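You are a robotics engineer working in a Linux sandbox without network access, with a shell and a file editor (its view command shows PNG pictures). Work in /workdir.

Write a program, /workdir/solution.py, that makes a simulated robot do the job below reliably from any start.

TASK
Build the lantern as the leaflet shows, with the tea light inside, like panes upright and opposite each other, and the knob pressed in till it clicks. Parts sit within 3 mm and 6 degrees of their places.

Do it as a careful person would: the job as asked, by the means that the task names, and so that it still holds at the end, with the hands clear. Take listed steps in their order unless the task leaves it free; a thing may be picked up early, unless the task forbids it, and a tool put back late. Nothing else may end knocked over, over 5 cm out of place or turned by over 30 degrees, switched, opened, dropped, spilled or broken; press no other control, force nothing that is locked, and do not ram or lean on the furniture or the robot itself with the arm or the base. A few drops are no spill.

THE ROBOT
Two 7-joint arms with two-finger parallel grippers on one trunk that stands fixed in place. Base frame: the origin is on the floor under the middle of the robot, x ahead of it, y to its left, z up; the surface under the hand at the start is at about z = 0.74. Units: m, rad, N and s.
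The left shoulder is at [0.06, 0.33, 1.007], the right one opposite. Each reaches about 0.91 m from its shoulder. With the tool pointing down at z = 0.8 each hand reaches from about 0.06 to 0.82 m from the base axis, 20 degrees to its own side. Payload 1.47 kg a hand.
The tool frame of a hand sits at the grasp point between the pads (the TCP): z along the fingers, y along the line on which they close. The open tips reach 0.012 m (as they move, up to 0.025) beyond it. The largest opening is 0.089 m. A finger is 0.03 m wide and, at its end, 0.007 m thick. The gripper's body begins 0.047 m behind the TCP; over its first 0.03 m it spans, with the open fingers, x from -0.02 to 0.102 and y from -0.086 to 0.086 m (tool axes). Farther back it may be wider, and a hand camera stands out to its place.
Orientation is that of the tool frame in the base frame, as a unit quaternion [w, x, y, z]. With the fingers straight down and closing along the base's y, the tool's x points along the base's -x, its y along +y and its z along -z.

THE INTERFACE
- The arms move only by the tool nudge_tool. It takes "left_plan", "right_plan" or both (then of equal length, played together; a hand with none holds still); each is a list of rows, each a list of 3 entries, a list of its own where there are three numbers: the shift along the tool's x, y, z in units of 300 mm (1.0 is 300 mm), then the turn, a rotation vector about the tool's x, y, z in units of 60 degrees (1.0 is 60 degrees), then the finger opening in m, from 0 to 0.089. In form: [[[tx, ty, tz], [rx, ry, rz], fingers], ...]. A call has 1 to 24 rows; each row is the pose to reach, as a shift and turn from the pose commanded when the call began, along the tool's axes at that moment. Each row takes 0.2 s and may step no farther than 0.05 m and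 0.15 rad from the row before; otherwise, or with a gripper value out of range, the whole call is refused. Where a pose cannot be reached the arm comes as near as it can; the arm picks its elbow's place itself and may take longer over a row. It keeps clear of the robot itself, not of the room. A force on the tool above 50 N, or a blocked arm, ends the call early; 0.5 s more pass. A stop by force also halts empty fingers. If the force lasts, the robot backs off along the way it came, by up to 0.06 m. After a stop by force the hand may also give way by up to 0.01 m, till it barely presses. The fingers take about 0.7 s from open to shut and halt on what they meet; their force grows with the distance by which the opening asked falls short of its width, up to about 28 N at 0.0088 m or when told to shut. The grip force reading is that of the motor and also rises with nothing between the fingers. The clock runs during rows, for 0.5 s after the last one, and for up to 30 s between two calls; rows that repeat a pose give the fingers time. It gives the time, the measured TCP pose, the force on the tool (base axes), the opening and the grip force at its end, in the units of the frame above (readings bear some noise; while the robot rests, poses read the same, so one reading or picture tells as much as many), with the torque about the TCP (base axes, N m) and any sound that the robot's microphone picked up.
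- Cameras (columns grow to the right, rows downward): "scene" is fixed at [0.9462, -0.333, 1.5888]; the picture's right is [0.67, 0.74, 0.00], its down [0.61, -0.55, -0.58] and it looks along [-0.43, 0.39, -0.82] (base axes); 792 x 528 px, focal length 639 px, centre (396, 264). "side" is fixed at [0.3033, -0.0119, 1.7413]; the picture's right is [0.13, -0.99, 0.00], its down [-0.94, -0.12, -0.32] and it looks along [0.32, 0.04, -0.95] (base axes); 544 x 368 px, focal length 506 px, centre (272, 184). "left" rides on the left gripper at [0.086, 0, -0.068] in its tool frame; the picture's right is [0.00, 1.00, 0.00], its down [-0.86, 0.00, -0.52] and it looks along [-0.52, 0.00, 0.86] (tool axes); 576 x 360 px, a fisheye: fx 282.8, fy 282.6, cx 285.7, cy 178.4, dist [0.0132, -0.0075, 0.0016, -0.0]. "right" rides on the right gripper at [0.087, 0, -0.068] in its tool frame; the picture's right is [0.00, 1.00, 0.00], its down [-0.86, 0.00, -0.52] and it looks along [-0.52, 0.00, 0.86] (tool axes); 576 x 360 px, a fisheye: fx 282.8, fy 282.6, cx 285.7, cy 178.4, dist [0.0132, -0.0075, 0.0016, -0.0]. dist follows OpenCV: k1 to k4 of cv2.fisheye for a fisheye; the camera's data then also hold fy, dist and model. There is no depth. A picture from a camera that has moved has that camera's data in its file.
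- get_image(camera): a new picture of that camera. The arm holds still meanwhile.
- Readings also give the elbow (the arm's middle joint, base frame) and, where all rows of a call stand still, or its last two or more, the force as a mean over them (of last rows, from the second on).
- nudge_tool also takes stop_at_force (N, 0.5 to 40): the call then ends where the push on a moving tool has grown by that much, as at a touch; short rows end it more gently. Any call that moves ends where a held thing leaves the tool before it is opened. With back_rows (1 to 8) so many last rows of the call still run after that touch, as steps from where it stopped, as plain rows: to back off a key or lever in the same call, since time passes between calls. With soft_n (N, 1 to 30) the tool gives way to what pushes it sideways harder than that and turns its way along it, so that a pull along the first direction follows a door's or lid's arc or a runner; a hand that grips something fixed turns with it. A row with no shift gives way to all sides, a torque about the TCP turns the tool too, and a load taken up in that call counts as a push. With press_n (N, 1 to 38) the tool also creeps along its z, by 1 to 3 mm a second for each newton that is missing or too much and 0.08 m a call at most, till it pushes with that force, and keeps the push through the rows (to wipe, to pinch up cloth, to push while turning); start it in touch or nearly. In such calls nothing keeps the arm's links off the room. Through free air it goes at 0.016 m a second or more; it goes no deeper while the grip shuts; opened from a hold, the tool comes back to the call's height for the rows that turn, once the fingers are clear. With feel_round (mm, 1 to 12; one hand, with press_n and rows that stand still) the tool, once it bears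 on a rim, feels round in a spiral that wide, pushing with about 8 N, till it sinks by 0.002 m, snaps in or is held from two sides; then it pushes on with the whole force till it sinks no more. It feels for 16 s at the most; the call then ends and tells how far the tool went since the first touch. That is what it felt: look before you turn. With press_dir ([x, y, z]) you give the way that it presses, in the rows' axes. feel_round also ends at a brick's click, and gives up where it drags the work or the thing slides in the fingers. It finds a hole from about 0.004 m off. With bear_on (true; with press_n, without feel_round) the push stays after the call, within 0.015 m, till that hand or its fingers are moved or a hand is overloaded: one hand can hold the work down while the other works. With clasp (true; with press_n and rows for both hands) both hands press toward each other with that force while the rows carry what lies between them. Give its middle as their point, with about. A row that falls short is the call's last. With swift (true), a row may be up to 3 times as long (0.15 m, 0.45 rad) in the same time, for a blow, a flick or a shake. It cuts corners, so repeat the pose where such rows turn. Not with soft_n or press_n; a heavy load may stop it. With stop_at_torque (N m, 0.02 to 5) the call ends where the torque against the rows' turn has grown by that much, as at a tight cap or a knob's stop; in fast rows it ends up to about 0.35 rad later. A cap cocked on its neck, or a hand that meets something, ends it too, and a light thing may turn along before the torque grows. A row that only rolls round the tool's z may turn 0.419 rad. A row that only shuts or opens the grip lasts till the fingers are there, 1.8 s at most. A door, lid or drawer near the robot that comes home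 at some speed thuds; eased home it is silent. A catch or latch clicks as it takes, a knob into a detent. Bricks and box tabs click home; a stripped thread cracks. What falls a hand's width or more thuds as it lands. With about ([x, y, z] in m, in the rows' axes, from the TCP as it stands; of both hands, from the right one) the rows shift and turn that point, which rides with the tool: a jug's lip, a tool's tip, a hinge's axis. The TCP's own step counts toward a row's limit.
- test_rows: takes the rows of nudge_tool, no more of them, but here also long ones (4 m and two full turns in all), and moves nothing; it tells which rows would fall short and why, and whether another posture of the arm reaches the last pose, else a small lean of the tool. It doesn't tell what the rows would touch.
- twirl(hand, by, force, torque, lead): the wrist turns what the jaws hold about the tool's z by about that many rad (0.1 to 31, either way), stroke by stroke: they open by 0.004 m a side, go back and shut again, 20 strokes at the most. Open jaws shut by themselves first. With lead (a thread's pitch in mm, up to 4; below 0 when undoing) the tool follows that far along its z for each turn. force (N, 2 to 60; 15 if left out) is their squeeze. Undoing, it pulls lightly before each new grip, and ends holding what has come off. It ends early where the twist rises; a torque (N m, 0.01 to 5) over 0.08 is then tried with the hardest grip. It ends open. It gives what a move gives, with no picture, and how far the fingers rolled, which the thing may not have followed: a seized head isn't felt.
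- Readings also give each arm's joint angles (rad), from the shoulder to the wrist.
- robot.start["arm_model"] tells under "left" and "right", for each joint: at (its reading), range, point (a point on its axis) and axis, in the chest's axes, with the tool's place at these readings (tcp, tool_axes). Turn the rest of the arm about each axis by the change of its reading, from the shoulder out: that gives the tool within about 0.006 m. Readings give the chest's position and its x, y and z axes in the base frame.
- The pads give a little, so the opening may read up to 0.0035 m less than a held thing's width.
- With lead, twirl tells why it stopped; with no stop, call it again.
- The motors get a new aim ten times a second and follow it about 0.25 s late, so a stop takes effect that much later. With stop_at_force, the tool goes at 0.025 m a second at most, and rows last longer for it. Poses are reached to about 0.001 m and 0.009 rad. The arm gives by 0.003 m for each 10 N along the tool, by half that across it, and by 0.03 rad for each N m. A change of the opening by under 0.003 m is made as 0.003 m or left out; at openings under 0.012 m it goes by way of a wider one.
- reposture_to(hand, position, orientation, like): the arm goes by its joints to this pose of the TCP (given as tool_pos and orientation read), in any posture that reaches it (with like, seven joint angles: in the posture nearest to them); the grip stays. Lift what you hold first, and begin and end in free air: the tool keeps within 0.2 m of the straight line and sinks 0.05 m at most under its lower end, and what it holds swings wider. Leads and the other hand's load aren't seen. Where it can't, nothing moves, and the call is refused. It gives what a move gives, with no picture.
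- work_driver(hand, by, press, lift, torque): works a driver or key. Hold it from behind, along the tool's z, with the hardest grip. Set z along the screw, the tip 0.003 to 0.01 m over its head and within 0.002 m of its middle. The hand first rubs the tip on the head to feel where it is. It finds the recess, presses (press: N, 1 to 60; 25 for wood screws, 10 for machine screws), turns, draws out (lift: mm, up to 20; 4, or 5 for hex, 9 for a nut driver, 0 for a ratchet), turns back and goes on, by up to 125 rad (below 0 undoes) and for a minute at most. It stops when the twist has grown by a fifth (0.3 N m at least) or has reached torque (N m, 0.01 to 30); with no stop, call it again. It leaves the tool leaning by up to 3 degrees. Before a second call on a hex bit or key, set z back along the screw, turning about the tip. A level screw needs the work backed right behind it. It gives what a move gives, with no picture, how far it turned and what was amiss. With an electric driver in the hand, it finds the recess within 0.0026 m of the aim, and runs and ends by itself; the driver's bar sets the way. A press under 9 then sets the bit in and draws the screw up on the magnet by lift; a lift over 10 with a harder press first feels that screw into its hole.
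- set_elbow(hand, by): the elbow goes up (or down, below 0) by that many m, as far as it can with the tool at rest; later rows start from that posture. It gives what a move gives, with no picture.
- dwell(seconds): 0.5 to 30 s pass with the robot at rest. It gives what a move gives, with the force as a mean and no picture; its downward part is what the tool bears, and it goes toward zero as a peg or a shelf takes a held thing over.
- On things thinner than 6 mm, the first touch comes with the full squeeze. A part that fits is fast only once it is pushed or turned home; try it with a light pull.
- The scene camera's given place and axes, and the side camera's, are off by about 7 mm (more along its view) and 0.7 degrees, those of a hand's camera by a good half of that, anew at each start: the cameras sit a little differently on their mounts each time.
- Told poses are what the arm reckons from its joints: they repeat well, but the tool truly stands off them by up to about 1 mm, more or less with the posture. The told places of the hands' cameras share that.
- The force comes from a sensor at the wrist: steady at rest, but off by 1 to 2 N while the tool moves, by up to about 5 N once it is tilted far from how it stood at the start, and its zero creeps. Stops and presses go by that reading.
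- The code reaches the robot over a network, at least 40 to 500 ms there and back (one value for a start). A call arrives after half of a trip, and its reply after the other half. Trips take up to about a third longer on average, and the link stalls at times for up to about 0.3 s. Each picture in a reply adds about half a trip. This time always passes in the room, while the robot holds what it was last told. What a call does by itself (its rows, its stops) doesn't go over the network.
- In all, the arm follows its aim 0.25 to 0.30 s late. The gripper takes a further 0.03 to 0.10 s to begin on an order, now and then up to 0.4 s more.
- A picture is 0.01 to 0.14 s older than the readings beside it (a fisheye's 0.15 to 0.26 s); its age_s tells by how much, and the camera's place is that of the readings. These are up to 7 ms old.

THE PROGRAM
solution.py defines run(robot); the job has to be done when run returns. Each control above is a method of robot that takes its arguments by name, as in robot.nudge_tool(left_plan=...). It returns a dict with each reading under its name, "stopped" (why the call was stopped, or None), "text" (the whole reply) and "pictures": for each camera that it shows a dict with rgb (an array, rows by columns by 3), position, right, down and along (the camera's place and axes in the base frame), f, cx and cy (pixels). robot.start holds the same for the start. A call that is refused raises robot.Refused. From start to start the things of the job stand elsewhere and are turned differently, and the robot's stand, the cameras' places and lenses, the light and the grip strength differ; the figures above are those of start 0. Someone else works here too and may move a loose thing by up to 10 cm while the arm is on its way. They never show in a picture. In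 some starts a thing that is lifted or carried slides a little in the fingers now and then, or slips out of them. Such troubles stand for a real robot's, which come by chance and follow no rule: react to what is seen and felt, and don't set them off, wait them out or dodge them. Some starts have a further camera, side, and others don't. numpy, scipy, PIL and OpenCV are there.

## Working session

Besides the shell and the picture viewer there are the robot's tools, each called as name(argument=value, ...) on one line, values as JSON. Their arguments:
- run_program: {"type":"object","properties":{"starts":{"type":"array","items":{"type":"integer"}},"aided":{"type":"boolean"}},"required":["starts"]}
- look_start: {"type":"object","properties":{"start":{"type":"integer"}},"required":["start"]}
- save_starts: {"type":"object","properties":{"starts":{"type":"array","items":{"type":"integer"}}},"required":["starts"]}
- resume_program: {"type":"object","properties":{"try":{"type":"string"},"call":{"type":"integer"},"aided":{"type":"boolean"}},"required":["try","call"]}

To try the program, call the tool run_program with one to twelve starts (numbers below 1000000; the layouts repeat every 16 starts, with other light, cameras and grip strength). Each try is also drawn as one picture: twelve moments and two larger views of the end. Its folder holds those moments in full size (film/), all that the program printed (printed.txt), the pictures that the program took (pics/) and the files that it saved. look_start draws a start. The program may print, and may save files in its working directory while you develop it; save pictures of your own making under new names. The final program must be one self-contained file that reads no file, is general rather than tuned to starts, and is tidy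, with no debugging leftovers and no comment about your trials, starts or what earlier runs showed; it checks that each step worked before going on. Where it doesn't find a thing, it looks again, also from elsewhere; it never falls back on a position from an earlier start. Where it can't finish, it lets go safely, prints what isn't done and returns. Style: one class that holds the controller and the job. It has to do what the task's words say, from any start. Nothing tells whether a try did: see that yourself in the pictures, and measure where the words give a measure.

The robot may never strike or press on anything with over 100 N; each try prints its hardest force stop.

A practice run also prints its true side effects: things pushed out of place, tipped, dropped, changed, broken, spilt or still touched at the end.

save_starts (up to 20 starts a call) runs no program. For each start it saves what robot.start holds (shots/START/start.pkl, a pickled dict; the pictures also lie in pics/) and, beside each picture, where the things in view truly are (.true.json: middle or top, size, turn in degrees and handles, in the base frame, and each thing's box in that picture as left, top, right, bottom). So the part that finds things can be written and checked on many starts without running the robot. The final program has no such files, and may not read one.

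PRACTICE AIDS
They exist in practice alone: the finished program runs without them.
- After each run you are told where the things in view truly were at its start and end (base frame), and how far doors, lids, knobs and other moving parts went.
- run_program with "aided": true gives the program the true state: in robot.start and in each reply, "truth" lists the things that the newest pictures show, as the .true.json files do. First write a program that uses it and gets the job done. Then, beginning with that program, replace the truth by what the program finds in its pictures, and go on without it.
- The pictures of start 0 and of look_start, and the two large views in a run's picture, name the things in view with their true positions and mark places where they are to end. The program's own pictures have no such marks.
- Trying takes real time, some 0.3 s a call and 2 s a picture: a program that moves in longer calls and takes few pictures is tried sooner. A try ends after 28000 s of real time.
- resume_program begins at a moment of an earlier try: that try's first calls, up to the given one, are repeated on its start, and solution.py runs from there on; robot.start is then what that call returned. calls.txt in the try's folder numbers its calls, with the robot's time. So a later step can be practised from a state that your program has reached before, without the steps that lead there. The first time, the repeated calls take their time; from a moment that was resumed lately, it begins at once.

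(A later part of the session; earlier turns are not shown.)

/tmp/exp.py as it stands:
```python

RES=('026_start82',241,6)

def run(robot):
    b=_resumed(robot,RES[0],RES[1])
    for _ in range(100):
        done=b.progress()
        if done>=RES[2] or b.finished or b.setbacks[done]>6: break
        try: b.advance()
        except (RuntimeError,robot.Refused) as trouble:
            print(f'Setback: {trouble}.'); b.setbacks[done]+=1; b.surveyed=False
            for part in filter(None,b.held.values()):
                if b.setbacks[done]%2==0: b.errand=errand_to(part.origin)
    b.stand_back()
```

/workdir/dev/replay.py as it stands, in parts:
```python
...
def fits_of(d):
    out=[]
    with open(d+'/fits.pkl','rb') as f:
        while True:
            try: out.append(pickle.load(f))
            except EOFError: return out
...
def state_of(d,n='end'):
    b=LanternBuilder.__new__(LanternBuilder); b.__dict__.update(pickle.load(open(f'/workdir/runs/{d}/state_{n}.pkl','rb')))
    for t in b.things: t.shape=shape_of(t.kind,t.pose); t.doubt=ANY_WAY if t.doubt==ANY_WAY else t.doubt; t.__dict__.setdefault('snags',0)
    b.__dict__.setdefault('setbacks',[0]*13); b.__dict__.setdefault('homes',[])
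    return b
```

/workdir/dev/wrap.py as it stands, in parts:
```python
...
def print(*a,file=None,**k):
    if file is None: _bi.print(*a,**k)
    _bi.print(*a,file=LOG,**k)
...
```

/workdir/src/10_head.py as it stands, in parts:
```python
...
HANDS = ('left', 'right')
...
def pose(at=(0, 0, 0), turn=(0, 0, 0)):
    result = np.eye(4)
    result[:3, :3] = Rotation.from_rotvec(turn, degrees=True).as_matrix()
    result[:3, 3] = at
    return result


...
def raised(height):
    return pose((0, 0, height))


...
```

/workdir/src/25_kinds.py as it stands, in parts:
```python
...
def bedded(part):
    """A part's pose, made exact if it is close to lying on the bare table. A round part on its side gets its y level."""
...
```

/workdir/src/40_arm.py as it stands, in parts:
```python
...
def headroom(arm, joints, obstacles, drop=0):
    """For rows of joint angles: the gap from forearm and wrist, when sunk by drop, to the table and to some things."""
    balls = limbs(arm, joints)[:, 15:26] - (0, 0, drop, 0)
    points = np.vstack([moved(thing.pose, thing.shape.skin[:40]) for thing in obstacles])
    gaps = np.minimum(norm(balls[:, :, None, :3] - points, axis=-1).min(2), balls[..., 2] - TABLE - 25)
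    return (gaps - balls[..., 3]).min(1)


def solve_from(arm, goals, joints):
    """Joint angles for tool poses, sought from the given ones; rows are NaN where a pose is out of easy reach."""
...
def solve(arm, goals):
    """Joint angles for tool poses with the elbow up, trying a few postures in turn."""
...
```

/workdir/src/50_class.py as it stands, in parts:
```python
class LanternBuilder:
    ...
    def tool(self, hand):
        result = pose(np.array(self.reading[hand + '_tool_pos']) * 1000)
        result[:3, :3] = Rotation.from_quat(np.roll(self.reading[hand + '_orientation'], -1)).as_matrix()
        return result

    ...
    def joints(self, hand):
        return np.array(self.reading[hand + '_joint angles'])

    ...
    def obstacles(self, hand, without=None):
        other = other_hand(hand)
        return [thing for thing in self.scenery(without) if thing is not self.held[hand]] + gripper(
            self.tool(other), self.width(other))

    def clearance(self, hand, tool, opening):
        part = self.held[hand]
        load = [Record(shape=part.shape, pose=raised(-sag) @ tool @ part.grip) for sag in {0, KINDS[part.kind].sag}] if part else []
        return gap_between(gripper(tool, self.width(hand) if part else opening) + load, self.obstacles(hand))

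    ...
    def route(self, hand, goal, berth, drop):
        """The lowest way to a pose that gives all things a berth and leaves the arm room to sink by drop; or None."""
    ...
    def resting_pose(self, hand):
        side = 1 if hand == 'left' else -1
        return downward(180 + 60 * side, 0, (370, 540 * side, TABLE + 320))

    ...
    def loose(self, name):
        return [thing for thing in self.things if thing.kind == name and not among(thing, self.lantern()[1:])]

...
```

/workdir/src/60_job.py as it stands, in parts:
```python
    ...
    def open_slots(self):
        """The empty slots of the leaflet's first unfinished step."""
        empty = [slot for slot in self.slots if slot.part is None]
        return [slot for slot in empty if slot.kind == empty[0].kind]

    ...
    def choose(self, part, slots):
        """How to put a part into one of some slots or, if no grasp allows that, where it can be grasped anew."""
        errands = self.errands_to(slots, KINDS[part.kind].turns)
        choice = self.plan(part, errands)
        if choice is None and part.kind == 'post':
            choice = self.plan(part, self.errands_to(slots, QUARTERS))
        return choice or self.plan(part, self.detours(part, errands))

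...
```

```bash
cd /workdir/dev; ls ../runs/030_start104/ | tr '\n' ' '; cat t_common.py | head -40; cat ../src/40_arm.py
```

```text
calls.pkl calls.txt film film.png fits.pkl log.txt pics printed.txt solution.py state_101.pkl state_129.pkl state_171.pkl state_197.pkl state_205.pkl state_236.pkl state_270.pkl state_312.pkl state_356.pkl state_381.pkl state_420.pkl state_442.pkl state_46.pkl state_465.pkl state_492.pkl state_510.pkl state_528.pkl state_546.pkl state_564.pkl state_71.pkl state_end.pkl import sys,pickle,glob,time,os
import numpy as np, cv2
np.set_printoptions(precision=2,suppress=True,linewidth=220)
def loadsrc(g,upto='99'):
    exec(compile(''.join(open(f).read() for f in sorted(glob.glob('/workdir/src/[0-9]*.py')) if os.path.basename(f)[:2]<=upto),'core','exec'),g)
loadsrc(globals(),os.environ.get('UPTO','99'))
NAMES={'lantern base':'base','grooved post':'post','battery tea light':'tea light','red star pane':'red pane','green tree pane':'green pane','top frame':'frame','lantern roof':'roof','brass knob':'knob','frame rest':'frame rest','post block':'post block','pane block':'pane block'}
def from_truth(T):
    out=[]
    for t in T:
        k=NAMES.get(t['name'])
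        if not k: continue
        f=SHAPES[k]; c=np.array(t['centre'])*1000
        P=yawed(t['yaw'],c)
        if k=='knob': P=P@pose(turn=(0,t['tilt'],0))
        P=P@pose(-f.middle)
        if any(o.kind==k and norm(o.pose[:3,3]-P[:3,3])<8 for o in out): continue
        out.append(Record(kind=k,shape=f,pose=P,t=t))
    return out
def rawview(f,h=None):
    r=pickle.load(open(f,'rb')); h,pic=list(r['pictures'].items())[0]
    told=np.eye(4); told[:3,:3]=Rotation.from_matrix(np.column_stack([pic['right'],pic['down'],pic['along']])).as_matrix(); told[:3,3]=np.array(pic['position'])*1000
    fx=os.path.dirname(f)+f'/fix_{h}.npy'; x=np.load(fx) if os.path.exists(fx) else np.zeros(6)
    return Record(told=told,pose=told@pose(x[:3]*1000,np.degrees(x[3:])),focal=np.array([pic['f'],pic['fy']]),centre=np.array([pic['cx'],pic['cy']]),lens=np.r_[np.array(pic['dist'])[::-1],1],rgb=pic['rgb'],r=r,hand=h)
def overlay(v,things,sc=3,crop=None,rgb=None):
    im=(255*((v.rgb if rgb is None else rgb)[:,:,::-1]/255.)**0.7).astype(np.uint8); im=cv2.resize(im,None,fx=sc,fy=sc,interpolation=cv2.INTER_CUBIC)
    for t in things:
        P=moved(t.pose,t.shape.edges[:,:3]); d=P-v.pose[:3,3]; dep,_=cast(things,v.pose[:3,3],unit(d))
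        for u in project(v,P[dep>norm(d,axis=1)-0.5]):
            if abs(u).max()<2000: cv2.circle(im,tuple(np.round((u+0.5)*sc-0.5).astype(int).tolist()),1,(255,255,0),-1)
    if crop is not None:
        c=(project(v,np.array(crop[0],float))*sc).astype(int); r=crop[1]
        im=cv2.getRectSubPix(im,(2*r,2*r),tuple(map(float,c)))
    return im
def mont(ims,cols,out='/workdir/view/a.png'):
    H=max(i.shape[0] for i in ims);W=max(i.shape[1] for i in ims); rows=(len(ims)+cols-1)//cols
    o=np.zeros((rows*H,cols*W,3),np.uint8)
    for k,i in enumerate(ims): o[(k//cols)*H:(k//cols)*H+i.shape[0],(k%cols)*W:(k%cols)*W+i.shape[1]]=i
    cv2.imwrite(out,o)
def fullview(f,nofix=False):
def arm_of(start, hand):
    """The arm's kinematic chain in the base frame."""
    model, chest = start['arm_model'][hand], pose(np.array(start['chest position']) * 1000)
    chest[:3, :3] = np.array(start['chest axes']).T
    tool = pose(np.array(model['tcp']) * 1000)
    tool[:3, :3] = Rotation.from_matrix(np.array(model['tool_axes']).T).as_matrix()
    return Record(at=np.array(model['at']), limits=np.array(model['range']), tool=chest @ tool,
                  points=moved(chest, np.array(model['point']) * 1000), axes=unit(np.array(model['axis']) @ chest[:3, :3].T))


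def forward(arm, joints):
    """Tool poses, joint places and joint axes for rows of joint angles."""
    turn, shift, points, axes = np.tile(np.eye(3), (len(joints), 1, 1)), 0, [], []
    for k in range(7):
        points.append(turn @ arm.points[k] + shift)
        axes.append(turn @ arm.axes[k])
        cross, angle = np.cross(np.eye(3), arm.axes[k]), (joints[:, k] - arm.at[k])[:, None, None]
        turn = turn @ (np.eye(3) + np.sin(angle) * cross + (1 - np.cos(angle)) * (cross @ cross))
        shift = points[-1] - turn @ arm.points[k]
    tools = np.tile(np.eye(4), (len(joints), 1, 1))
    tools[:, :3, :3], tools[:, :3, 3] = turn @ arm.tool[:3, :3], turn @ arm.tool[:3, 3] + shift
    return tools, np.stack(points, 1), np.stack(axes, 1)


def limbs(arm, joints):
    """For rows of joint angles: balls (x, y, z, radius) that fill the arm, the hand and its camera.

    The arms are mirror images, so their axes point opposite ways.
    """
    tools, points, axes = forward(arm, joints)
    axes *= -np.sign(arm.axes[0, 2])
    knots = np.stack([points[:, 0], points[:, 2], points[:, 3], points[:, 4] + 342 * axes[:, 4], points[:, 4],
                      points[:, 6] + 97 * axes[:, 6], points[:, 6], tools[:, :3] @ (0, 0, -90, 1),
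                      tools[:, :3] @ (86, 0, -75, 1), tools[:, :3, 3]], 1)
    radii = np.broadcast_to(np.array([85, 85, 85, 75, 75, 70, 55, 55, 35, 25])[:, None], (len(joints), 10, 1))
    return ndimage.zoom(np.concatenate([knots, radii], 2), (1, 4.6, 1), order=1)


def headroom(arm, joints, obstacles, drop=0):
    """For rows of joint angles: the gap from forearm and wrist, when sunk by drop, to the table and to some things."""
    balls = limbs(arm, joints)[:, 15:26] - (0, 0, drop, 0)
    points = np.vstack([moved(thing.pose, thing.shape.skin[:40]) for thing in obstacles])
    gaps = np.minimum(norm(balls[:, :, None, :3] - points, axis=-1).min(2), balls[..., 2] - TABLE - 25)
    return (gaps - balls[..., 3]).min(1)


def solve_from(arm, goals, joints):
    """Joint angles for tool poses, sought from the given ones; rows are NaN where a pose is out of easy reach."""
    joints, ease = joints.copy(), np.array([1, 1, 0.05, 1, 0.6, 1, 1])
    for _ in range(22):
        tools, points, axes = forward(arm, joints)
        miss = np.c_[(goals - tools)[:, :3, 3] / 300,
                     np.radians(turn_of(goals[:, :3, :3] @ tools[:, :3, :3].transpose(0, 2, 1)))]
        rates = np.concatenate([np.cross(axes, tools[:, None, :3, 3] - points) / 300, axes], 2) * ease[:, None]
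        step = ease * (rates @ np.linalg.solve(rates.transpose(0, 2, 1) @ rates + 3e-4 * np.eye(6), miss[..., None]))[..., 0]
        joints += step / np.maximum(1, abs(step).max(1, keepdims=True) / 0.4)
        joints[:, 3] = np.maximum(joints[:, 3], 0.5)
    good = (norm(miss, axis=1) < 0.003) & (joints[:, 3] > 0.62)
    good &= ((joints > arm.limits[:, 0] + 0.12) & (joints < arm.limits[:, 1] - 0.12)).all(1)
    return np.where(good[:, None], joints, np.nan)


def solve(arm, goals):
    """Joint angles for tool poses with the elbow up, trying a few postures in turn."""
    result = np.full((len(goals), 7), np.nan)
    outward = goals[:, :3, 3] - 200 * goals[:, :3, 2] - arm.points[0]
    for swivel, wrist in ((0, 0), (0, 1.1), (0, -1.1), (0.6, 0), (-0.6, 0)):
        todo = np.flatnonzero(np.isnan(result[:, 0]) & (norm(outward, axis=1) < 790))
        if len(todo):
            joints = np.tile([0, 0.3, swivel, 1.7, wrist, 1.0, 0], (len(todo), 1))
            joints[:, 0] = np.arctan2(outward[todo, 1], outward[todo, 0]) * np.sign(arm.axes[0, 2]) - swivel
            tools, _, axes = forward(arm, joints)
            twist = Rotation.from_matrix(goals[todo, :3, :3] @ tools[:, :3, :3].transpose(0, 2, 1)).as_quat(True)
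            joints[:, 6] = 2 * np.arctan2((twist[:, :3] * axes[:, 6]).sum(1), twist[:, 3])
            result[todo] = solve_from(arm, goals[todo], joints)
    return result


def strain(joints):
    """The cost of postures: stretched, twisted, bent back or near the end of the wrist's turn."""
    return (25 * np.maximum(0, 0.95 - joints[..., 3]) + 5 * abs(joints[..., 2]) + 3 * abs(joints[..., 4])
            + 15 * np.maximum(0, -joints[..., 5]) + 15 * np.maximum(0, abs(joints[..., 6]) - 2.5))


def downward(yaw, pitch=0, at=(0, 0, 0)):
    """A tool pose with the fingers down; at yaw 0 its camera is on the robot's side."""
    return yawed(yaw, at) @ pose(turn=(0, 180 + pitch, 0))


def stroke(cost, axes, tip, yaw, pitch, way, rise=0.0):
    """A move of the shut fingers, their lowest edge at tip in some axes. With a rise, they first feel for what is under them."""
    tool = axes @ downward(yaw, pitch, np.add(tip, (0, 0, 15 * np.sin(np.radians(abs(pitch)))))) @ raised(-finger_tip(0))
    return Record(cost=cost, tool=tool, way=way, rise=rise)


def lean_of(tools):
    return np.degrees(np.arccos(np.clip(-tools[..., 2, 2], -1, 1)))


def thinned(way, shift, turn):
    """Poses picked from a dense way, with steps up to the given sizes, and shorter ones near its ends."""
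    left = np.cumsum(np.r_[0, norm(np.diff(way[::-1, :3, 3], axis=0), axis=1)])[::-1]
    picked = [way[0]]
    for before, tool, rest in zip(way, way[1:], left[1:]):
        longest = min(shift, 12 + 0.4 * min(rest, left[0] - rest))
        if norm((tool - picked[-1])[:3, 3]) > longest or norm(turn_of(inv(tool) @ picked[-1])) > turn:
            picked.append(before)
    return picked[1:] + [way[-1]]


def gap_between(pieces, obstacles, limit=30.0, table=TABLE):
    """The least distance from some things to the table and to other things."""
    gap = limit
    for piece in pieces:
        form, centre = piece.shape, moved(piece.pose, piece.shape.middle)
        if centre[2] - form.radius < table + gap:
            gap = min(gap, (form.skin @ piece.pose[2, :3]).min() + piece.pose[2, 3] - table)
        for other in obstacles:
            if norm(moved(other.pose, other.shape.middle) - centre) < form.radius + other.shape.radius + gap:
                points = moved(inv(piece.pose) @ other.pose, other.shape.skin)
                points = points[((points > form.low - limit) & (points < form.high + limit)).all(1)]
                gap = min(gap, distance(form, points).min()) if len(points) else gap
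    return gap


def overreach(pieces):
    """How far things reach into the back of the table, where the leaflet and the boxes stand."""
    points = np.vstack([moved(piece.pose, piece.shape.skin[:150]) for piece in pieces])
    return max(0, (points[:, 0] - 770 - 0.35 * (points[:, 2] - TABLE))[points[:, 2] < TABLE + 290].max(initial=0))
```

```bash
cd /workdir; cat dev/wrap.py; cat dev/res.sh; cat build.sh; sed -n 1,60p src/30_vision.py
```

```text
# ---------------- dev wrapper
import pickle as _pk, time as _tm, builtins as _bi, traceback as _tb
LOG=open('log.txt','w',buffering=1)
np.set_printoptions(precision=2,suppress=True,linewidth=220)
_T=[]
_NM={'base':'lantern base','post':'grooved post','tea light':'battery tea light','red pane':'red star pane','green pane':'green tree pane','frame':'top frame','roof':'lantern roof','knob':'brass knob'}
def _err(t):
    mid=moved(t.pose,t.shape.middle); c=[x for x in _T if x['name']==_NM.get(t.kind,t.kind)]
    if not c: return ''
    x=min(c,key=lambda x:norm(np.array(x['centre'])*1000-mid)); yaw=np.degrees(np.arctan2(t.pose[1,0],t.pose[0,0])); per=360 if t.kind=='post' else 90
    return f" ERR {mid-np.array(x['centre'])*1000} yaw {(yaw-x['yaw']+per/2)%per-per/2:.1f} tilt {np.degrees(np.arccos(min(1,t.pose[2,2]))):.1f}/{x.get('tilt')}"
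class _Rec:
    def __init__(s,r): s._r=r; s.start=r.start; s.Refused=r.Refused; s.n=0; s.f=open('calls.pkl','wb'); s.t=r.start['t']; s._dump(('start',{},r.start))
    def _dump(s,x): _pk.dump(x,s.f); s.f.flush()
    def __getattr__(s,name):
        fn=getattr(s._r,name)
        def call(**kw):
            s.n+=1
            if 'DRILL' in globals() and name=='nudge_tool': _drill(kw)
            try: r=fn(**kw)
            except s.Refused as e:
                s._dump((name,kw,str(e))); print(f'#{s.n} {name} REFUSED {e}',file=LOG); raise
            s._dump((name,kw,r)); s.t=r.get('t',s.t)
            if name=='get_image' and r.get('truth'): _T[:]=r['truth']
            h=kw.get('hand') or kw.get('camera') or ('left' if 'left_plan' in kw else 'right')
            if name=='get_image': print(f'#{s.n} pic {h}',file=LOG)
            else:
                if 'DRILL' in globals() and DRILL.get('fired'): print('DROP',DRILL.pop('fired'),file=LOG)
                ex=[l for l in r['text'].split('\n') if not l.startswith(('left_','right_','t:','chest','stopped','left joints allow','right joints allow'))]
                print(f"#{s.n} t={s.t} {name} {h} n={len(kw.get(h+'_plan',[]))} {({k:v for k,v in kw.items() if k not in('left_plan','right_plan','hand','position','orientation','like')})} p={np.array(r[h+'_tool_pos'])*1000} w={r[h+'_width']*1000:.1f} F={r[h+'_wrist_force']} {str(r['stopped'])[:90] if r['stopped'] else ''} {ex if ex else ''}",file=LOG)
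            return r
        return call
_fit=fit
_FITS=open('fits.pkl','wb'); _REC=[]
def fit(group,scenery,views,spread,*a,**k):
    before=[t.pose.copy() for t in group]; vp=[v.pose.copy() for v in views]
    p=group[0].pose.copy(); q=_fit(group,scenery,views,spread,*a,**k); d=group[0].pose
    _pk.dump(dict(kinds=[t.kind for t in group],before=before,after=[t.pose.copy() for t in group],views=[(v.n,p) for v,p in zip(views,vp)],scenery=[(t.kind,t.pose.copy()) for t in scenery if not any(t is g for g in group)],spread=spread,a=a,k=k,q=q,n=_REC[0].n),_FITS); _FITS.flush()
    if spread[0]>2e-3: print(f"      fit {group[0].kind}{'+' if len(group)>1 else ''} v={len(views)} q={q:.2f} at {d[:3,3]} moved {(d-p)[:3,3]} turned {turn_of(d@inv(p))}"+_err(group[0]),file=LOG)
    return q
def print(*a,file=None,**k):
    if file is None: _bi.print(*a,**k)
    _bi.print(*a,file=LOG,**k)
def _trace(name):
    f=getattr(LanternBuilder,name,None)
    if f is None: return
    def g(self,*a,**k):
        t=_tm.process_time(); print(f"> {name} {[getattr(x,'kind',x) for x in [y[0] if isinstance(y,list) and y and name=='fetch' else getattr(y,'slot',y) for y in a] if isinstance(x,str) or hasattr(x,'kind')]}",file=LOG)
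        r=f(self,*a,**k)
        print(f"< {name} {_tm.process_time()-t:.1f}s {r if isinstance(r,(float,bool,np.floating)) else (r.hand,round(r.cost),r.grasp.width,getattr(r.errand,'turn',0),getattr(r.errand,'short',0),round(float(lean_of(r.grasp.start@r.grasp.tool))),round(float(lean_of(r.errand.goal@r.grasp.tool)))) if name=='plan' and r else [(t.kind,t.pose[:3,3].round().tolist()) for t in self.things] if name=='take_stock' else ''}",file=LOG); return r
    setattr(LanternBuilder,name,g)
for _n in 'straighten insert shove take put plan survey calibrate take_stock press_knob examine settle_base fetch set_down check detours find_lantern'.split(): _trace(_n)
_admit=LanternBuilder.admit
def _adm(self,part,slot):
    off=(inv(self.base.pose@slot.pose)@part.pose)[:3,3].round(1); r=_admit(self,part,slot)
    if r: print('placed',part.kind,off,file=LOG)
    return r
LanternBuilder.admit=_adm
_look=LanternBuilder.look
def _lk(self,hand):
    v=_look(self,hand); v.n=_REC[0].n; return v
LanternBuilder.look=_lk
_run=run
def run(robot):
    t=_tm.time(); r=_Rec(robot); _REC.append(r); _run(r); print('real',round(_tm.time()-t),'cpu',round(_tm.process_time()))
def _snap(name):
    f=getattr(LanternBuilder,name,None)
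    if f is None: return
    def g(self,*a,**k):
        n=_REC[0].n; _pk.dump({k_:v for k_,v in vars(self).items() if k_!='robot'},open(f'state_{n}.pkl','wb')); print(f'= state {n}',file=LOG)
        return f(self,*a,**k)
    setattr(LanternBuilder,name,g)
for _n in ('fetch','press_knob'): _snap(_n)
def _resumed(robot,run_,n):
    b=LanternBuilder.__new__(LanternBuilder); b.__dict__.update(_pk.load(open(f'/workdir/runs/{run_}/state_{n}.pkl','rb'))); b.robot=robot; robot.n=n; _B.append(b)
    b.__dict__.setdefault('setbacks',[0]*13); b.__dict__.setdefault('homes',[])
    for t in b.things: t.shape=shape_of(t.kind,t.pose); t.doubt=ANY_WAY if t.doubt==ANY_WAY else t.doubt; t.__dict__.setdefault('snags',0)
    return b
_init=LanternBuilder.__init__; _B=[]
def _ini(self,robot): _init(self,robot); _B.append(self)
LanternBuilder.__init__=_ini
_run2=run
def run(robot):
    try: _run2(robot)
    except Exception as e:
        print('CRASH',repr(e),[f'{f.name}:{f.lineno}' for f in _tb.extract_tb(e.__traceback__) if f.name not in('g','run')])
    finally:
        if _B: _pk.dump({k_:v for k_,v in vars(_B[-1]).items() if k_!='robot'},open('state_end.pkl','wb'))
#!/bin/bash
# res.sh RUN N UNTIL [drill.py]: build a program that goes on from state N of RUN until so many slots are filled
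cd /workdir; (echo; echo "RES=('$1',$2,$3)"; [ -n "$4" ] && cat $4; cat dev/exp_res.py) > /tmp/exp.py; ./build.sh /tmp/exp.py
#!/bin/bash
# build.sh [experiment.py] : dev build with logging; build.sh final : clean build
cd /workdir
if [ "$1" = final ]; then cat src/[0-9]*.py > solution.py; else cat src/[0-9]*.py $1 dev/wrap.py > solution.py; fi
python -c "import ast;ast.parse(open('solution.py').read())"
FINGER = shape((slab(30, 7, -19, 0, (0, 3.5)), BLACK, BLACK), (slab(30, 12.5, -43, -19, (0, 6.25)), BLACK, BLACK),
               (slab(30, 16, -43, -42, (0, 8)) + slab(30, 43, -70, -62, (0, 21.5)), BLACK, BLACK))
PALM = shape((slab(42, 104, -80, -47), BLACK, BLACK), (slab(84, 116, -160, -75, corner=20), BLACK, BLACK),
             (slab(32, 50, -135, -80, (-50, 0)), BLACK, BLACK), (lathed((52, -300), (52, -160), sides=8), BLACK, BLACK))
CAMERA = shape((slab(84, 70, -115, -47, (62, 0)), BLACK, BLACK))


def gripper(tool, opening, camera=True):
    finger = pose((0, opening / 2, finger_tip(opening)))
    pieces = [(FINGER, tool @ finger), (FINGER, tool @ yawed(180) @ finger), (PALM, tool)] + [(CAMERA, tool)] * camera
    return [Record(shape=form, pose=where) for form, where in pieces]


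def sigmoid(x):
    return 1 / (1 + np.exp(-np.clip(x, -30, 30)))


def read_colours(view, rgb):
    """Gives a view its picture, balanced on the table's colour, and each pixel's likeness to each material."""
    height, width = rgb.shape[:2]
    eye = view.pose[:3, 3]
    rays = rays_of(view, np.stack(np.mgrid[1:height:3, 1:width:3][::-1], -1))
    hidden = np.isfinite(cast(view.rig, eye, rays.reshape(-1, 3))[0]).reshape(rays.shape[:2])
    hidden |= rays @ view.pose[:3, 2] < 0.5
    ground = eye + rays * ((TABLE - eye[2]) / np.minimum(rays[..., 2:], -0.01))
    smooth = cv2.GaussianBlur(rgb.astype(np.float32), (0, 0), 0.8) + 0.5
    logs = np.log(smooth[1::3, 1::3])
    chroma, tint = logs[..., ::2] - logs[..., 1:2], np.array([0.02, -0.1])
    bare = ~hidden & (logs[..., 1] > np.percentile(logs[..., 1], 90) - 0.9)
    near = bare & (abs(ground[..., 0] - 570) < 200) & (abs(ground[..., 1]) < 600)
    for window in (0.11, 0.05, 0.03):
        alike = norm(chroma - tint, axis=-1) < window
        alike &= near if (near & alike).sum() > 300 else bare
        tint = np.median(chroma[alike], 0) if alike.any() else tint
    table = np.exp((np.median(logs[..., 1][alike]) if alike.any() else 5) + np.insert(tint, 1, 0)).astype(np.float32)
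    view.image = rgb / table
    view.hidden = cv2.resize(ndimage.binary_dilation(hidden).astype(np.uint8), (width, height)) > 0
    logs = np.log(smooth / table + 0.05)
    level = logs[..., 1]
    r, b = logs[..., 0] - level, logs[..., 2] - level
    red, green = sigmoid((r + 0.55 * b - 0.27) / 0.025), sigmoid((-r - 0.15 * b - 0.07) / 0.015)
    brass = sigmoid((-b - 0.39) / 0.03) * sigmoid((level + 0.95) / 0.08) * (1 - green)
    wood = sigmoid((r - 0.3 * b - 0.125) / 0.018) * (1 - red) * (1 - green) * (1 - brass)
    pale = sigmoid((level - 3 * b - 3.45 * r + 0.48) / 0.08)
    black = sigmoid((-level - 1.75) / 0.12)
    plain = np.clip(1 - wood - red - green - brass, 0, 1) * sigmoid((level + 1) / 0.1)
    weight = cv2.resize(plain, None, fx=0.25, fy=0.25, interpolation=cv2.INTER_AREA) + 1e-4
    around = cv2.GaussianBlur(weight * cv2.resize(level, weight.shape[::-1]), (0, 0), 7) / cv2.GaussianBlur(weight, (0, 0), 7)
    white = plain * sigmoid((level - cv2.resize(around, (width, height)) + 3 * (r + b) - 0.14) / 0.05)
    view.belief = np.stack([wood * pale, wood * (1 - pale) * (1 - black), red, green, white, brass, plain, black], -1)


def in_picture(view, pixels, margin=4):
    return ((pixels > margin) & (pixels < np.array(view.image.shape[1::-1]) - 1 - margin)).all(-1)


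def look_up(table, pixels, *channel):
    columns = np.clip(pixels[..., 0].round().astype(int), 0, table.shape[1] - 1)
    return table[(np.clip(pixels[..., 1].round().astype(int), 0, table.shape[0] - 1), columns, *channel)]
```

```bash
cd /workdir/dev; cat > t13.py <<'E'
from replay import *
b=state_of('030_start104',492); k=b.loose('knob')[0]; k.pose=bedded(k)
ch=b.choose(k,b.open_slots()); hand=ch.hand; print(hand,ch.cost,ch.grasp.opening)
goal=ch.grasp.start@ch.grasp.tool@raised(-40); print(goal); print('base',b.base.pose[:3,3])
arm=b.arms[hand]
for h in HANDS:
    q=solve(b.arms[h],b.resting_pose(h)[None])[0]; b.reading=dict(b.reading); T=b.resting_pose(h)
    b.reading[h+'_joint angles']=q.tolist(); b.reading[h+'_tool_pos']=(T[:3,3]/1000).tolist(); b.reading[h+'_orientation']=np.roll(Rotation.from_matrix(T[:3,:3]).as_quat(),1).tolist()
b.reading[hand+'_width']=0.032; b.jaws[hand]=32
ends=np.r_[solve(arm,goal[None]),solve_from(arm,goal[None],b.joints(hand)[None])]; print(ends)
print('headroom',headroom(arm,np.nan_to_num(ends),b.obstacles(hand),35),headroom(arm,np.nan_to_num(ends),b.obstacles(hand),0))
print('clear',[round(b.clearance(hand,raised(z)@goal,32),1) for z in range(0,200,15)])
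print('clear back',[round(b.clearance(hand,goal@raised(-z),32),1) for z in range(-40,200,15)])
print([b.route(hand,goal,be,35) is not None for be in (25,10,4)])
E
python t13.py
```

```text
right 150.6223265505969 32
[[ -0.92   0.15   0.35 522.69]
 [  0.14   0.99  -0.05 139.34]
 [ -0.36   0.    -0.93 807.37]
 [  0.     0.     0.     1.  ]]
base [562.76  26.38 739.68]
[[ 0.87  0.7  -0.    1.58 -0.48  0.72 -1.79]
 [  nan   nan   nan   nan   nan   nan   nan]]
headroom [ 91.48 425.49] [120.04 460.49]
clear [np.float64(3.3), np.float64(1.5), np.float64(9.0), np.float64(20.3), np.float64(20.7), np.float64(22.2), np.float64(22.8), np.float64(29.7), 30.0, 30.0, 30.0, 30.0, 30.0, 30.0]
clear back [np.float64(1.5), np.float64(2.5), np.float64(6.3), np.float64(2.1), np.float64(3.3), np.float64(14.7), np.float64(25.5), np.float64(25.5), np.float64(26.9), 30.0, 30.0, 30.0, 30.0, 30.0, 30.0, 30.0]
[False, False, False]
```

```bash
cd /workdir/dev; cat > t14.py <<'E'
from replay import *
import collections
S=collections.defaultdict(list)
for d in sorted(glob.glob('/workdir/runs/0*')):
    if not os.path.exists(d+'/fits.pkl'): continue
    try: FF=fits_of(d)
    except Exception as e: continue
    for F in FF:
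        if len(F['kinds'])==1 and F['a']==((3,2),) and 'axes' in F['k'] and F['spread'][2]<0.2:
            S[F['kinds'][0]].append((round(F['q'],2),d.split('/')[-1][:3]+'_'+d.split('start')[-1],F['n']))
for k,v in S.items():
    v.sort(); print(k,len(v),np.percentile([x[0] for x in v],[1,5,25,50]),v[:22])
E
python t14.py; sed -n 60,175p ../src/30_vision.py
```

```text
post 862 [0.   0.   0.65 0.82] [(0.0, '017_37', 327), (0.0, '017_48', 301), (0.0, '021_57', 336), (0.0, '022_64', 289), (0.0, '022_65', 375), (0.0, '022_69', 297), (0.0, '022_69', 304), (0.0, '022_69', 310), (0.0, '022_69', 318), (0.0, '022_69', 323), (0.0, '022_69', 332), (0.0, '022_69', 340), (0.0, '022_69', 345), (0.0, '022_69', 352), (0.0, '022_69', 365), (0.0, '022_69', 372), (0.0, '022_69', 378), (0.0, '022_69', 386), (0.0, '022_69', 394), (0.0, '022_69', 399), (0.0, '022_69', 406), (0.0, '022_69', 412)]
frame 41 [0.43 0.62 0.74 0.76] [(np.float64(0.41), '022_69', 900), (np.float64(0.46), '029_90', 522), (np.float64(0.62), '028_91', 601), (np.float64(0.65), '024_76', 339), (np.float64(0.65), '030_101', 524), (np.float64(0.67), '024_79', 404), (np.float64(0.7), '022_69', 879), (np.float64(0.71), '024_74', 435), (np.float64(0.74), '022_68', 328), (np.float64(0.74), '022_70', 344), (np.float64(0.74), '024_77', 459), (np.float64(0.74), '029_85', 811), (np.float64(0.75), '022_69', 884), (np.float64(0.75), '024_73', 323), (np.float64(0.75), '028_83', 500), (np.float64(0.75), '029_86', 469), (np.float64(0.76), '017_37', 351), (np.float64(0.76), '021_63', 349), (np.float64(0.76), '022_65', 399), (np.float64(0.76), '022_66', 433), (np.float64(0.76), '022_69', 891), (np.float64(0.76), '023_63', 233)]
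roof 272 [0.03 0.25 0.56 0.84] [(np.float64(0.0), '030_100', 503), (np.float64(0.01), '030_100', 473), (np.float64(0.02), '030_100', 470), (np.float64(0.04), '028_91', 826), (np.float64(0.04), '030_100', 510), (np.float64(0.07), '023_65', 154), (np.float64(0.1), '028_91', 794), (np.float64(0.18), '028_91', 774), (np.float64(0.2), '023_65', 172), (np.float64(0.21), '024_76', 412), (np.float64(0.22), '024_76', 447), (np.float64(0.23), '023_65', 164), (np.float64(0.23), '024_76', 423), (np.float64(0.24), '024_76', 436), (np.float64(0.26), '024_76', 377), (np.float64(0.26), '028_91', 829), (np.float64(0.26), '030_100', 460), (np.float64(0.27), '024_76', 458), (np.float64(0.29), '024_76', 387), (np.float64(0.29), '028_91', 726), (np.float64(0.31), '023_65', 177), (np.float64(0.31), '024_76', 399)]


def expected_edges(view, thing, scenery):
    """The edge samples of a thing that part two materials in a view: points, normals and the two colours."""
    eye, edges = view.pose[:3, 3], thing.shape.edges
    sight = moved(inv(thing.pose), eye) - edges[:, :3]
    first, second = (sight * edges[:, 6:9]).sum(1) > 0, (sight * edges[:, 9:12]).sum(1) > 0
    edges = edges[(first != second) | (first & (edges[:, 12] != edges[:, 13]))]
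    points = moved(thing.pose, edges[:, :3])
    pixels = project(view, points)
    along = project(view, moved(thing.pose, edges[:, :3] + 0.2 * edges[:, 3:6])) - pixels
    keep = in_picture(view, pixels, 6)
    points, pixels, normals = points[keep], pixels[keep], unit(along[keep])[:, ::-1] * (1, -1)
    probes = pixels[:, None] + np.array([0, -2.0, -0.5, 0.5, 2.0])[:, None] * normals[:, None]
    depth, colour = (a.reshape(-1, 5) for a in cast(scenery + view.rig, eye, rays_of(view, probes).reshape(-1, 3)))
    keep = ((depth[:, 0] > norm(points - eye, axis=1) - 0.7) & (colour[:, 1] == colour[:, 2])
            & (colour[:, 3] == colour[:, 4]) & (colour[:, 2] != colour[:, 3]) & (colour[:, 2:4].min(1) < PLAIN))
    return points[keep], normals[keep], colour[keep, 2:4]


def trace_edges(view, pixels, normals, colours, reach):
    """Seeks each edge along its normal: the offset in pixels, its likeness to the one expected, its bright side."""
    steps = np.arange(-reach - 2, reach + 2.1, 0.5)
    line = pixels[:, None] + steps[:, None] * normals[:, None]
    profile = sum(sample(view.image, line + k * normals[:, None, ::-1] * (1, -1)) for k in (-1, 0, 1)) / 3
    slope = ndimage.gaussian_filter1d(profile, 1.3, axis=1, order=1, mode='nearest')
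    strength = norm(slope, axis=2)
    before, after = (look_up(view.belief, line, colours[:, k:k + 1]) for k in (0, 1))
    known = colours < PLAIN
    likeness = np.maximum((before[:, :-8] - before[:, 8:]) * known[:, :1], (after[:, 8:] - after[:, :-8]) * known[:, 1:])
    middle = strength[:, 4:-4]
    peaks = (middle >= strength[:, 3:-5]) & (middle >= strength[:, 5:-3])
    score = np.clip(likeness, 0, 1) * peaks * np.sqrt(middle) * np.exp(-0.5 * (steps[4:-4] / (reach + 1)) ** 2)
    rows, best = np.arange(len(pixels)), score.argmax(1)
    a, b, c = (strength[rows, best + k] for k in (3, 4, 5))
    offset = steps[best + 4] + 0.25 * np.clip((a - c) / np.minimum(a - 2 * b + c, -1e-9), -1, 1)
    return offset, (likeness * peaks)[rows, best], np.sign(slope[rows, best + 4].sum(1))


def fit(group, scenery, views, spread, reaches=(6, 3, 2), axes=None, mount=None):
    """Moves a group of things as one until their edges lie on those in the views.

    spread is the doubt about the present pose: shifts and turns in the given axes. With mount, the
    camera's seat on the hand is adjusted as well. Returns the share of edge samples that agree.
    """
    if axes is None:
        axes = pose(moved(group[0].pose, group[0].shape.middle))
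    scenery = group + [thing for thing in scenery if not among(thing, group)]
    starts = [inv(axes) @ thing.pose for thing in group]
    stiffness = 1 / np.r_[spread, 0.3, (4, 4, 8, 0.8, 0.8, 0.8) if mount is not None else [1e-6] * 6] ** 2
    state, support = np.zeros(13), 0.0
    for reach in reaches:
        centre, marks = axes @ pose(state[:3], state[3:6]), []
        for view in views:
            found = [expected_edges(view, thing, scenery) for thing in group]
            points, normals, colours = (np.concatenate(column) for column in zip(*found))
            if len(points) > 3:
                pixels = project(view, points)
                offset, likeness, bright = trace_edges(view, pixels, normals, colours, reach)
                marks.append((view, moved(inv(centre), points), normals, (pixels * normals).sum(1) + offset,
                              np.clip(likeness * 2 - 0.3, 0, 1), bright))
        if not marks:
            return 0.0
        for scale in np.geomspace(reach / 2, reach / 5, 4):
            matrix, vector, agree = np.diag(stiffness), -stiffness * state, []
            for view, local, normals, seen, trust, bright in marks:
                points = moved(centre, local)
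                across = (project(view, points + 0.1 * np.eye(4, 3, -1)[:, None]) * normals).sum(2)
                miss, gradient = seen - across[0] - state[6] * bright, (across[1:] - across[0]).T / 0.1
                levers = [np.radians(np.cross(points - about[:3, 3], gradient)) for about in (centre, view.pose)]
                rows = np.c_[gradient @ axes[:3, :3], levers[0] @ axes[:3, :3], bright,
                             -gradient @ view.pose[:3, :3], -levers[1] @ view.pose[:3, :3]]
                weight = trust / (1 + (miss / scale) ** 2) ** 1.5 * min(1, 25 / len(miss)) / 0.2 ** 2
                matrix += rows.T @ (rows * weight[:, None])
                vector += rows.T @ (miss * weight)
                agree.append((trust > 0.3) & (abs(miss) < 1.1))
            state += np.linalg.solve(matrix, vector)
            centre, support = axes @ pose(state[:3], state[3:6]), np.concatenate(agree)
            for view in views if mount is not None else ():
                view.pose = view.told @ mount @ pose(state[7:10], state[10:])
        for thing, start in zip(group, starts):
            thing.pose = centre @ start
    if mount is not None:
        mount[:] = mount @ pose(state[7:10], state[10:])
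    return support.sum() / (len(support) + 4)


def visible(view, points, scenery):
    sight = points - view.pose[:3, 3]
    return in_picture(view, project(view, points)) & (
        cast(scenery + view.rig, view.pose[:3, 3], unit(sight))[0] > norm(sight, axis=1) - 1)


def filling(thing, scenery, views):
    """The share of a thing's visible skin that has the colour it should have, and how much of its skin shows in all."""
    chosen = np.flatnonzero(thing.shape.tints < PLAIN)[:250]
    points, total, count = moved(thing.pose, thing.shape.skin[chosen]), 0.0, 1.0
    for view in views:
        facing = -(unit(points - view.pose[:3, 3]) * (thing.shape.normals[chosen] @ thing.pose[:3, :3].T)).sum(1)
        weight = np.clip(facing, 0, 1) * visible(view, points, scenery + [thing])
        total += weight @ look_up(view.belief, project(view, points), thing.shape.tints[chosen])
        count += weight.sum()
    return total / count, count / len(chosen)


def carve(views, known, height, step=4.0):
    """For each material and each cell over the table that the known things don't hide: how well all views agree on it."""
    low, high = (340, -560, TABLE + 2), (860, 660, TABLE + height)
    cells = np.stack(np.meshgrid(*[np.arange(a, b, step, np.float32) for a, b in zip(low, high)], indexing='ij'), -1)
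    points = cells.reshape(-1, 3)
    total, count = np.zeros((len(points), PLAIN), np.float32), np.zeros(len(points), np.float32)
    for view in views:
        shown = np.stack([cv2.dilate(view.belief[..., k], np.ones((3, 3))) for k in range(PLAIN)], -1)
        evidence = np.log(np.minimum(shown + 0.2 * (1 - view.belief[..., PLAIN:BLACK]) + 0.02, 1))
        rays = rays_of(view, 3.0 * np.stack(np.indices(view.hidden[::3, ::3].shape)[::-1], -1))
        depth = ndimage.minimum_filter(cast(known, view.pose[:3, 3], rays.reshape(-1, 3))[0].reshape(rays.shape[:2]), 2)
```

```bash
cd /workdir; for r in 024_start76 023_start65 028_start91 022_start69 029_start90; do echo $r; awk '/^#[0-9]+ /{k=substr($1,2)+0} /fit (roof|frame) v=[12]/{print k,$0}' runs/$r/log.txt | sed -e 's/ at \[.*ERR/ ERR/; s/  */ /g' | awk '{q=substr($5,3)+0; if(q<0.6)print}' | head -14 | cut -c1-100; done
```

```text
024_start76
46 fit frame v=12 q=0.30 ERR [ 7.99 20.29 0.22] yaw 0.4 tilt 0.3/0
46 fit roof v=11 q=0.49 ERR [-0.3 0.36 0.5 ] yaw 3.6 tilt 0.3/0
324 fit roof v=2 q=0.29 ERR [407.85 73.01 6.53] yaw 8.0 tilt 129.4/0
339 fit roof v=2 q=0.50 ERR [-0.23 1.31 1.04] yaw 0.4 tilt 0.7/0
339 fit roof v=2 q=0.53 ERR [-0.22 1.32 1.1 ] yaw 0.4 tilt 1.1/0
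339 fit roof v=2 q=0.53 ERR [-0.26 1.34 0.98] yaw 0.4 tilt 0.4/0
339 fit roof v=2 q=0.52 ERR [-0.23 1.35 1.08] yaw 0.4 tilt 0.9/0
339 fit roof v=2 q=0.52 ERR [-0.2 1.32 1.11] yaw 0.4 tilt 1.1/0
339 fit roof v=2 q=0.31 ERR [3.67 0.98 1.42] yaw 0.2 tilt 1.2/0
339 fit roof v=2 q=0.31 ERR [ 1.04 3.21 -4.8 ] yaw 0.0 tilt 1.5/0
339 fit roof v=2 q=0.52 ERR [-0.22 1.38 1.06] yaw 0.6 tilt 1.9/0
339 fit roof v=2 q=0.28 ERR [ 0.29 -0.56 -5.24] yaw 1.0 tilt 3.1/0
377 fit roof v=2 q=0.26 ERR [-0.5 0.71 -6.82] yaw -5.6 tilt 1.0/0
387 fit roof v=2 q=0.29 ERR [ 0.39 -0.2 -5.71] yaw -2.5 tilt 1.5/1
023_start65
154 fit roof v=2 q=0.07 ERR [ -5.08 1.26 -22.66] yaw 6.5 tilt 0.6/12
161 fit roof v=2 q=0.36 ERR [-4.06 3.26 -3.81] yaw 3.0 tilt 0.9/7
164 fit roof v=2 q=0.23 ERR [ -4.24 2.86 -10.74] yaw 4.9 tilt 0.9/7
172 fit roof v=2 q=0.20 ERR [-8.26 3.67 -3.15] yaw 3.5 tilt 0.9/8
177 fit roof v=2 q=0.31 ERR [-4.42 2.58 -1.77] yaw 2.9 tilt 0.7/7
182 fit roof v=2 q=0.39 ERR [-2.74 1.07 -1.47] yaw 1.0 tilt 0.8/7
028_start91
44 fit frame v=13 q=0.34 ERR [ 1.81 22.35 0.53] yaw -0.4 tilt 0.2/0
44 fit roof v=11 q=0.43 ERR [-6.82 1.68 -0.07] yaw -0.7 tilt 0.5/0
543 fit frame v=2 q=0.27 ERR [ 0.45 -0.42 -0.75] yaw -0.2 tilt 2.6/0
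543 fit frame v=2 q=0.09 ERR [ 0.15 -2.6 -10.41] yaw -0.2 tilt 3.2/0
543 fit frame v=2 q=0.09 ERR [-0.31 -1.82 -7.03] yaw -0.2 tilt 4.7/0
543 fit frame v=2 q=0.25 ERR [ 1.15 -2.2 -14.8 ] yaw -0.2 tilt 16.4/0
601 fit roof v=2 q=0.56 ERR [-0.13 -0.05 0.67] yaw 0.1 tilt 1.6/1
601 fit roof v=2 q=0.58 ERR [-0.15 -0.05 0.7 ] yaw 0.1 tilt 1.4/1
601 fit roof v=2 q=0.56 ERR [-0.13 -0.04 0.65] yaw 0.2 tilt 1.8/1
601 fit roof v=2 q=0.46 ERR [-1.94 1.17 -0.81] yaw 0.1 tilt 3.3/1
601 fit roof v=2 q=0.54 ERR [-0.15 -0.42 0.42] yaw 0.1 tilt 0.5/1
601 fit roof v=2 q=0.41 ERR [-1.91 1.57 -0.24] yaw 0.1 tilt 0.2/1
601 fit roof v=2 q=0.08 ERR [ 0.33 -1.06 -5.76] yaw 0.1 tilt 1.9/1
601 fit roof v=2 q=0.23 ERR [-0.12 -0.71 -5.69] yaw 0.1 tilt 9.5/1
022_start69
46 fit frame v=12 q=0.33 ERR [23.33 0.29 0.57] yaw -0.0 tilt 0.2/0
297 fit frame v=2 q=0.55 ERR [1.25 0.23 1.31] yaw -0.5 tilt 2.7/3
297 fit frame v=2 q=0.54 ERR [1.24 0.22 1.28] yaw -0.5 tilt 2.8/3
297 fit frame v=2 q=0.53 ERR [1.14 0.27 1.33] yaw -0.4 tilt 2.6/3
297 fit frame v=2 q=0.36 ERR [ 0.65 0.48 -0.73] yaw -0.1 tilt 1.1/3
297 fit frame v=2 q=0.57 ERR [1.68 1.92 1.52] yaw 0.5 tilt 3.6/3
297 fit frame v=2 q=0.36 ERR [ 1.19 0.47 -0.81] yaw -0.1 tilt 1.3/3
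297 fit frame v=2 q=0.10 ERR [ 1.65 -0.72 -9.88] yaw -0.7 tilt 1.0/3
297 fit frame v=2 q=0.13 ERR [ 2.4 -0.42 -11.11] yaw -1.0 tilt 6.6/3
297 fit frame v=2 q=0.31 ERR [ 0.88 0.59 -2.44] yaw -0.1 tilt 2.5/3
304 fit frame v=2 q=0.49 ERR [0.81 0.23 0.47] yaw -0.4 tilt 0.3/0
304 fit frame v=2 q=0.50 ERR [0.89 0.14 0.5 ] yaw -0.4 tilt 0.2/0
304 fit frame v=2 q=0.49 ERR [0.82 0.26 0.48] yaw -0.4 tilt 0.3/0
304 fit frame v=2 q=0.49 ERR [0.81 0.22 0.45] yaw -0.4 tilt 0.2/0
029_start90
46 fit frame v=13 q=0.35 ERR [ 4.05 21.51 -0.26] yaw -0.1 tilt 0.1/0
436 fit frame v=2 q=0.58 ERR [ 0.58 -0.55 -0.79] yaw -0.3 tilt 0.3/0
436 fit frame v=2 q=0.25 ERR [ 1.1 -0.01 -6.6 ] yaw -0.4 tilt 6.6/0
436 fit frame v=2 q=0.16 ERR [ -3.97 -0.79 -18.57] yaw -0.3 tilt 1.3/0
436 fit frame v=2 q=0.16 ERR [ -4.29 -0.8 -19. ] yaw -0.3 tilt 0.6/0
436 fit frame v=2 q=0.21 ERR [ 1.75 1.32 -12.79] yaw -0.4 tilt 12.7/0
522 fit frame v=2 q=0.46 ERR [ 1.89 -0.31 0.5 ] yaw 0.4 tilt 0.0/0
522 fit roof v=2 q=0.17 ERR [ 0.63 0.6 -10.51] yaw -0.0 tilt 0.5/2
522 fit roof v=2 q=0.30 ERR [ 1.96 1.29 -13.11] yaw -0.0 tilt 11.6/2
522 fit roof v=2 q=0.37 ERR [ 0.08 0.14 -18.32] yaw -0.0 tilt 0.8/2
522 fit roof v=2 q=0.28 ERR [ 0.93 0.82 -16.8 ] yaw -0.0 tilt 6.2/2
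522 fit roof v=2 q=0.36 ERR [ -0.22 -0.29 -16.14] yaw -0.0 tilt 5.4/2
```

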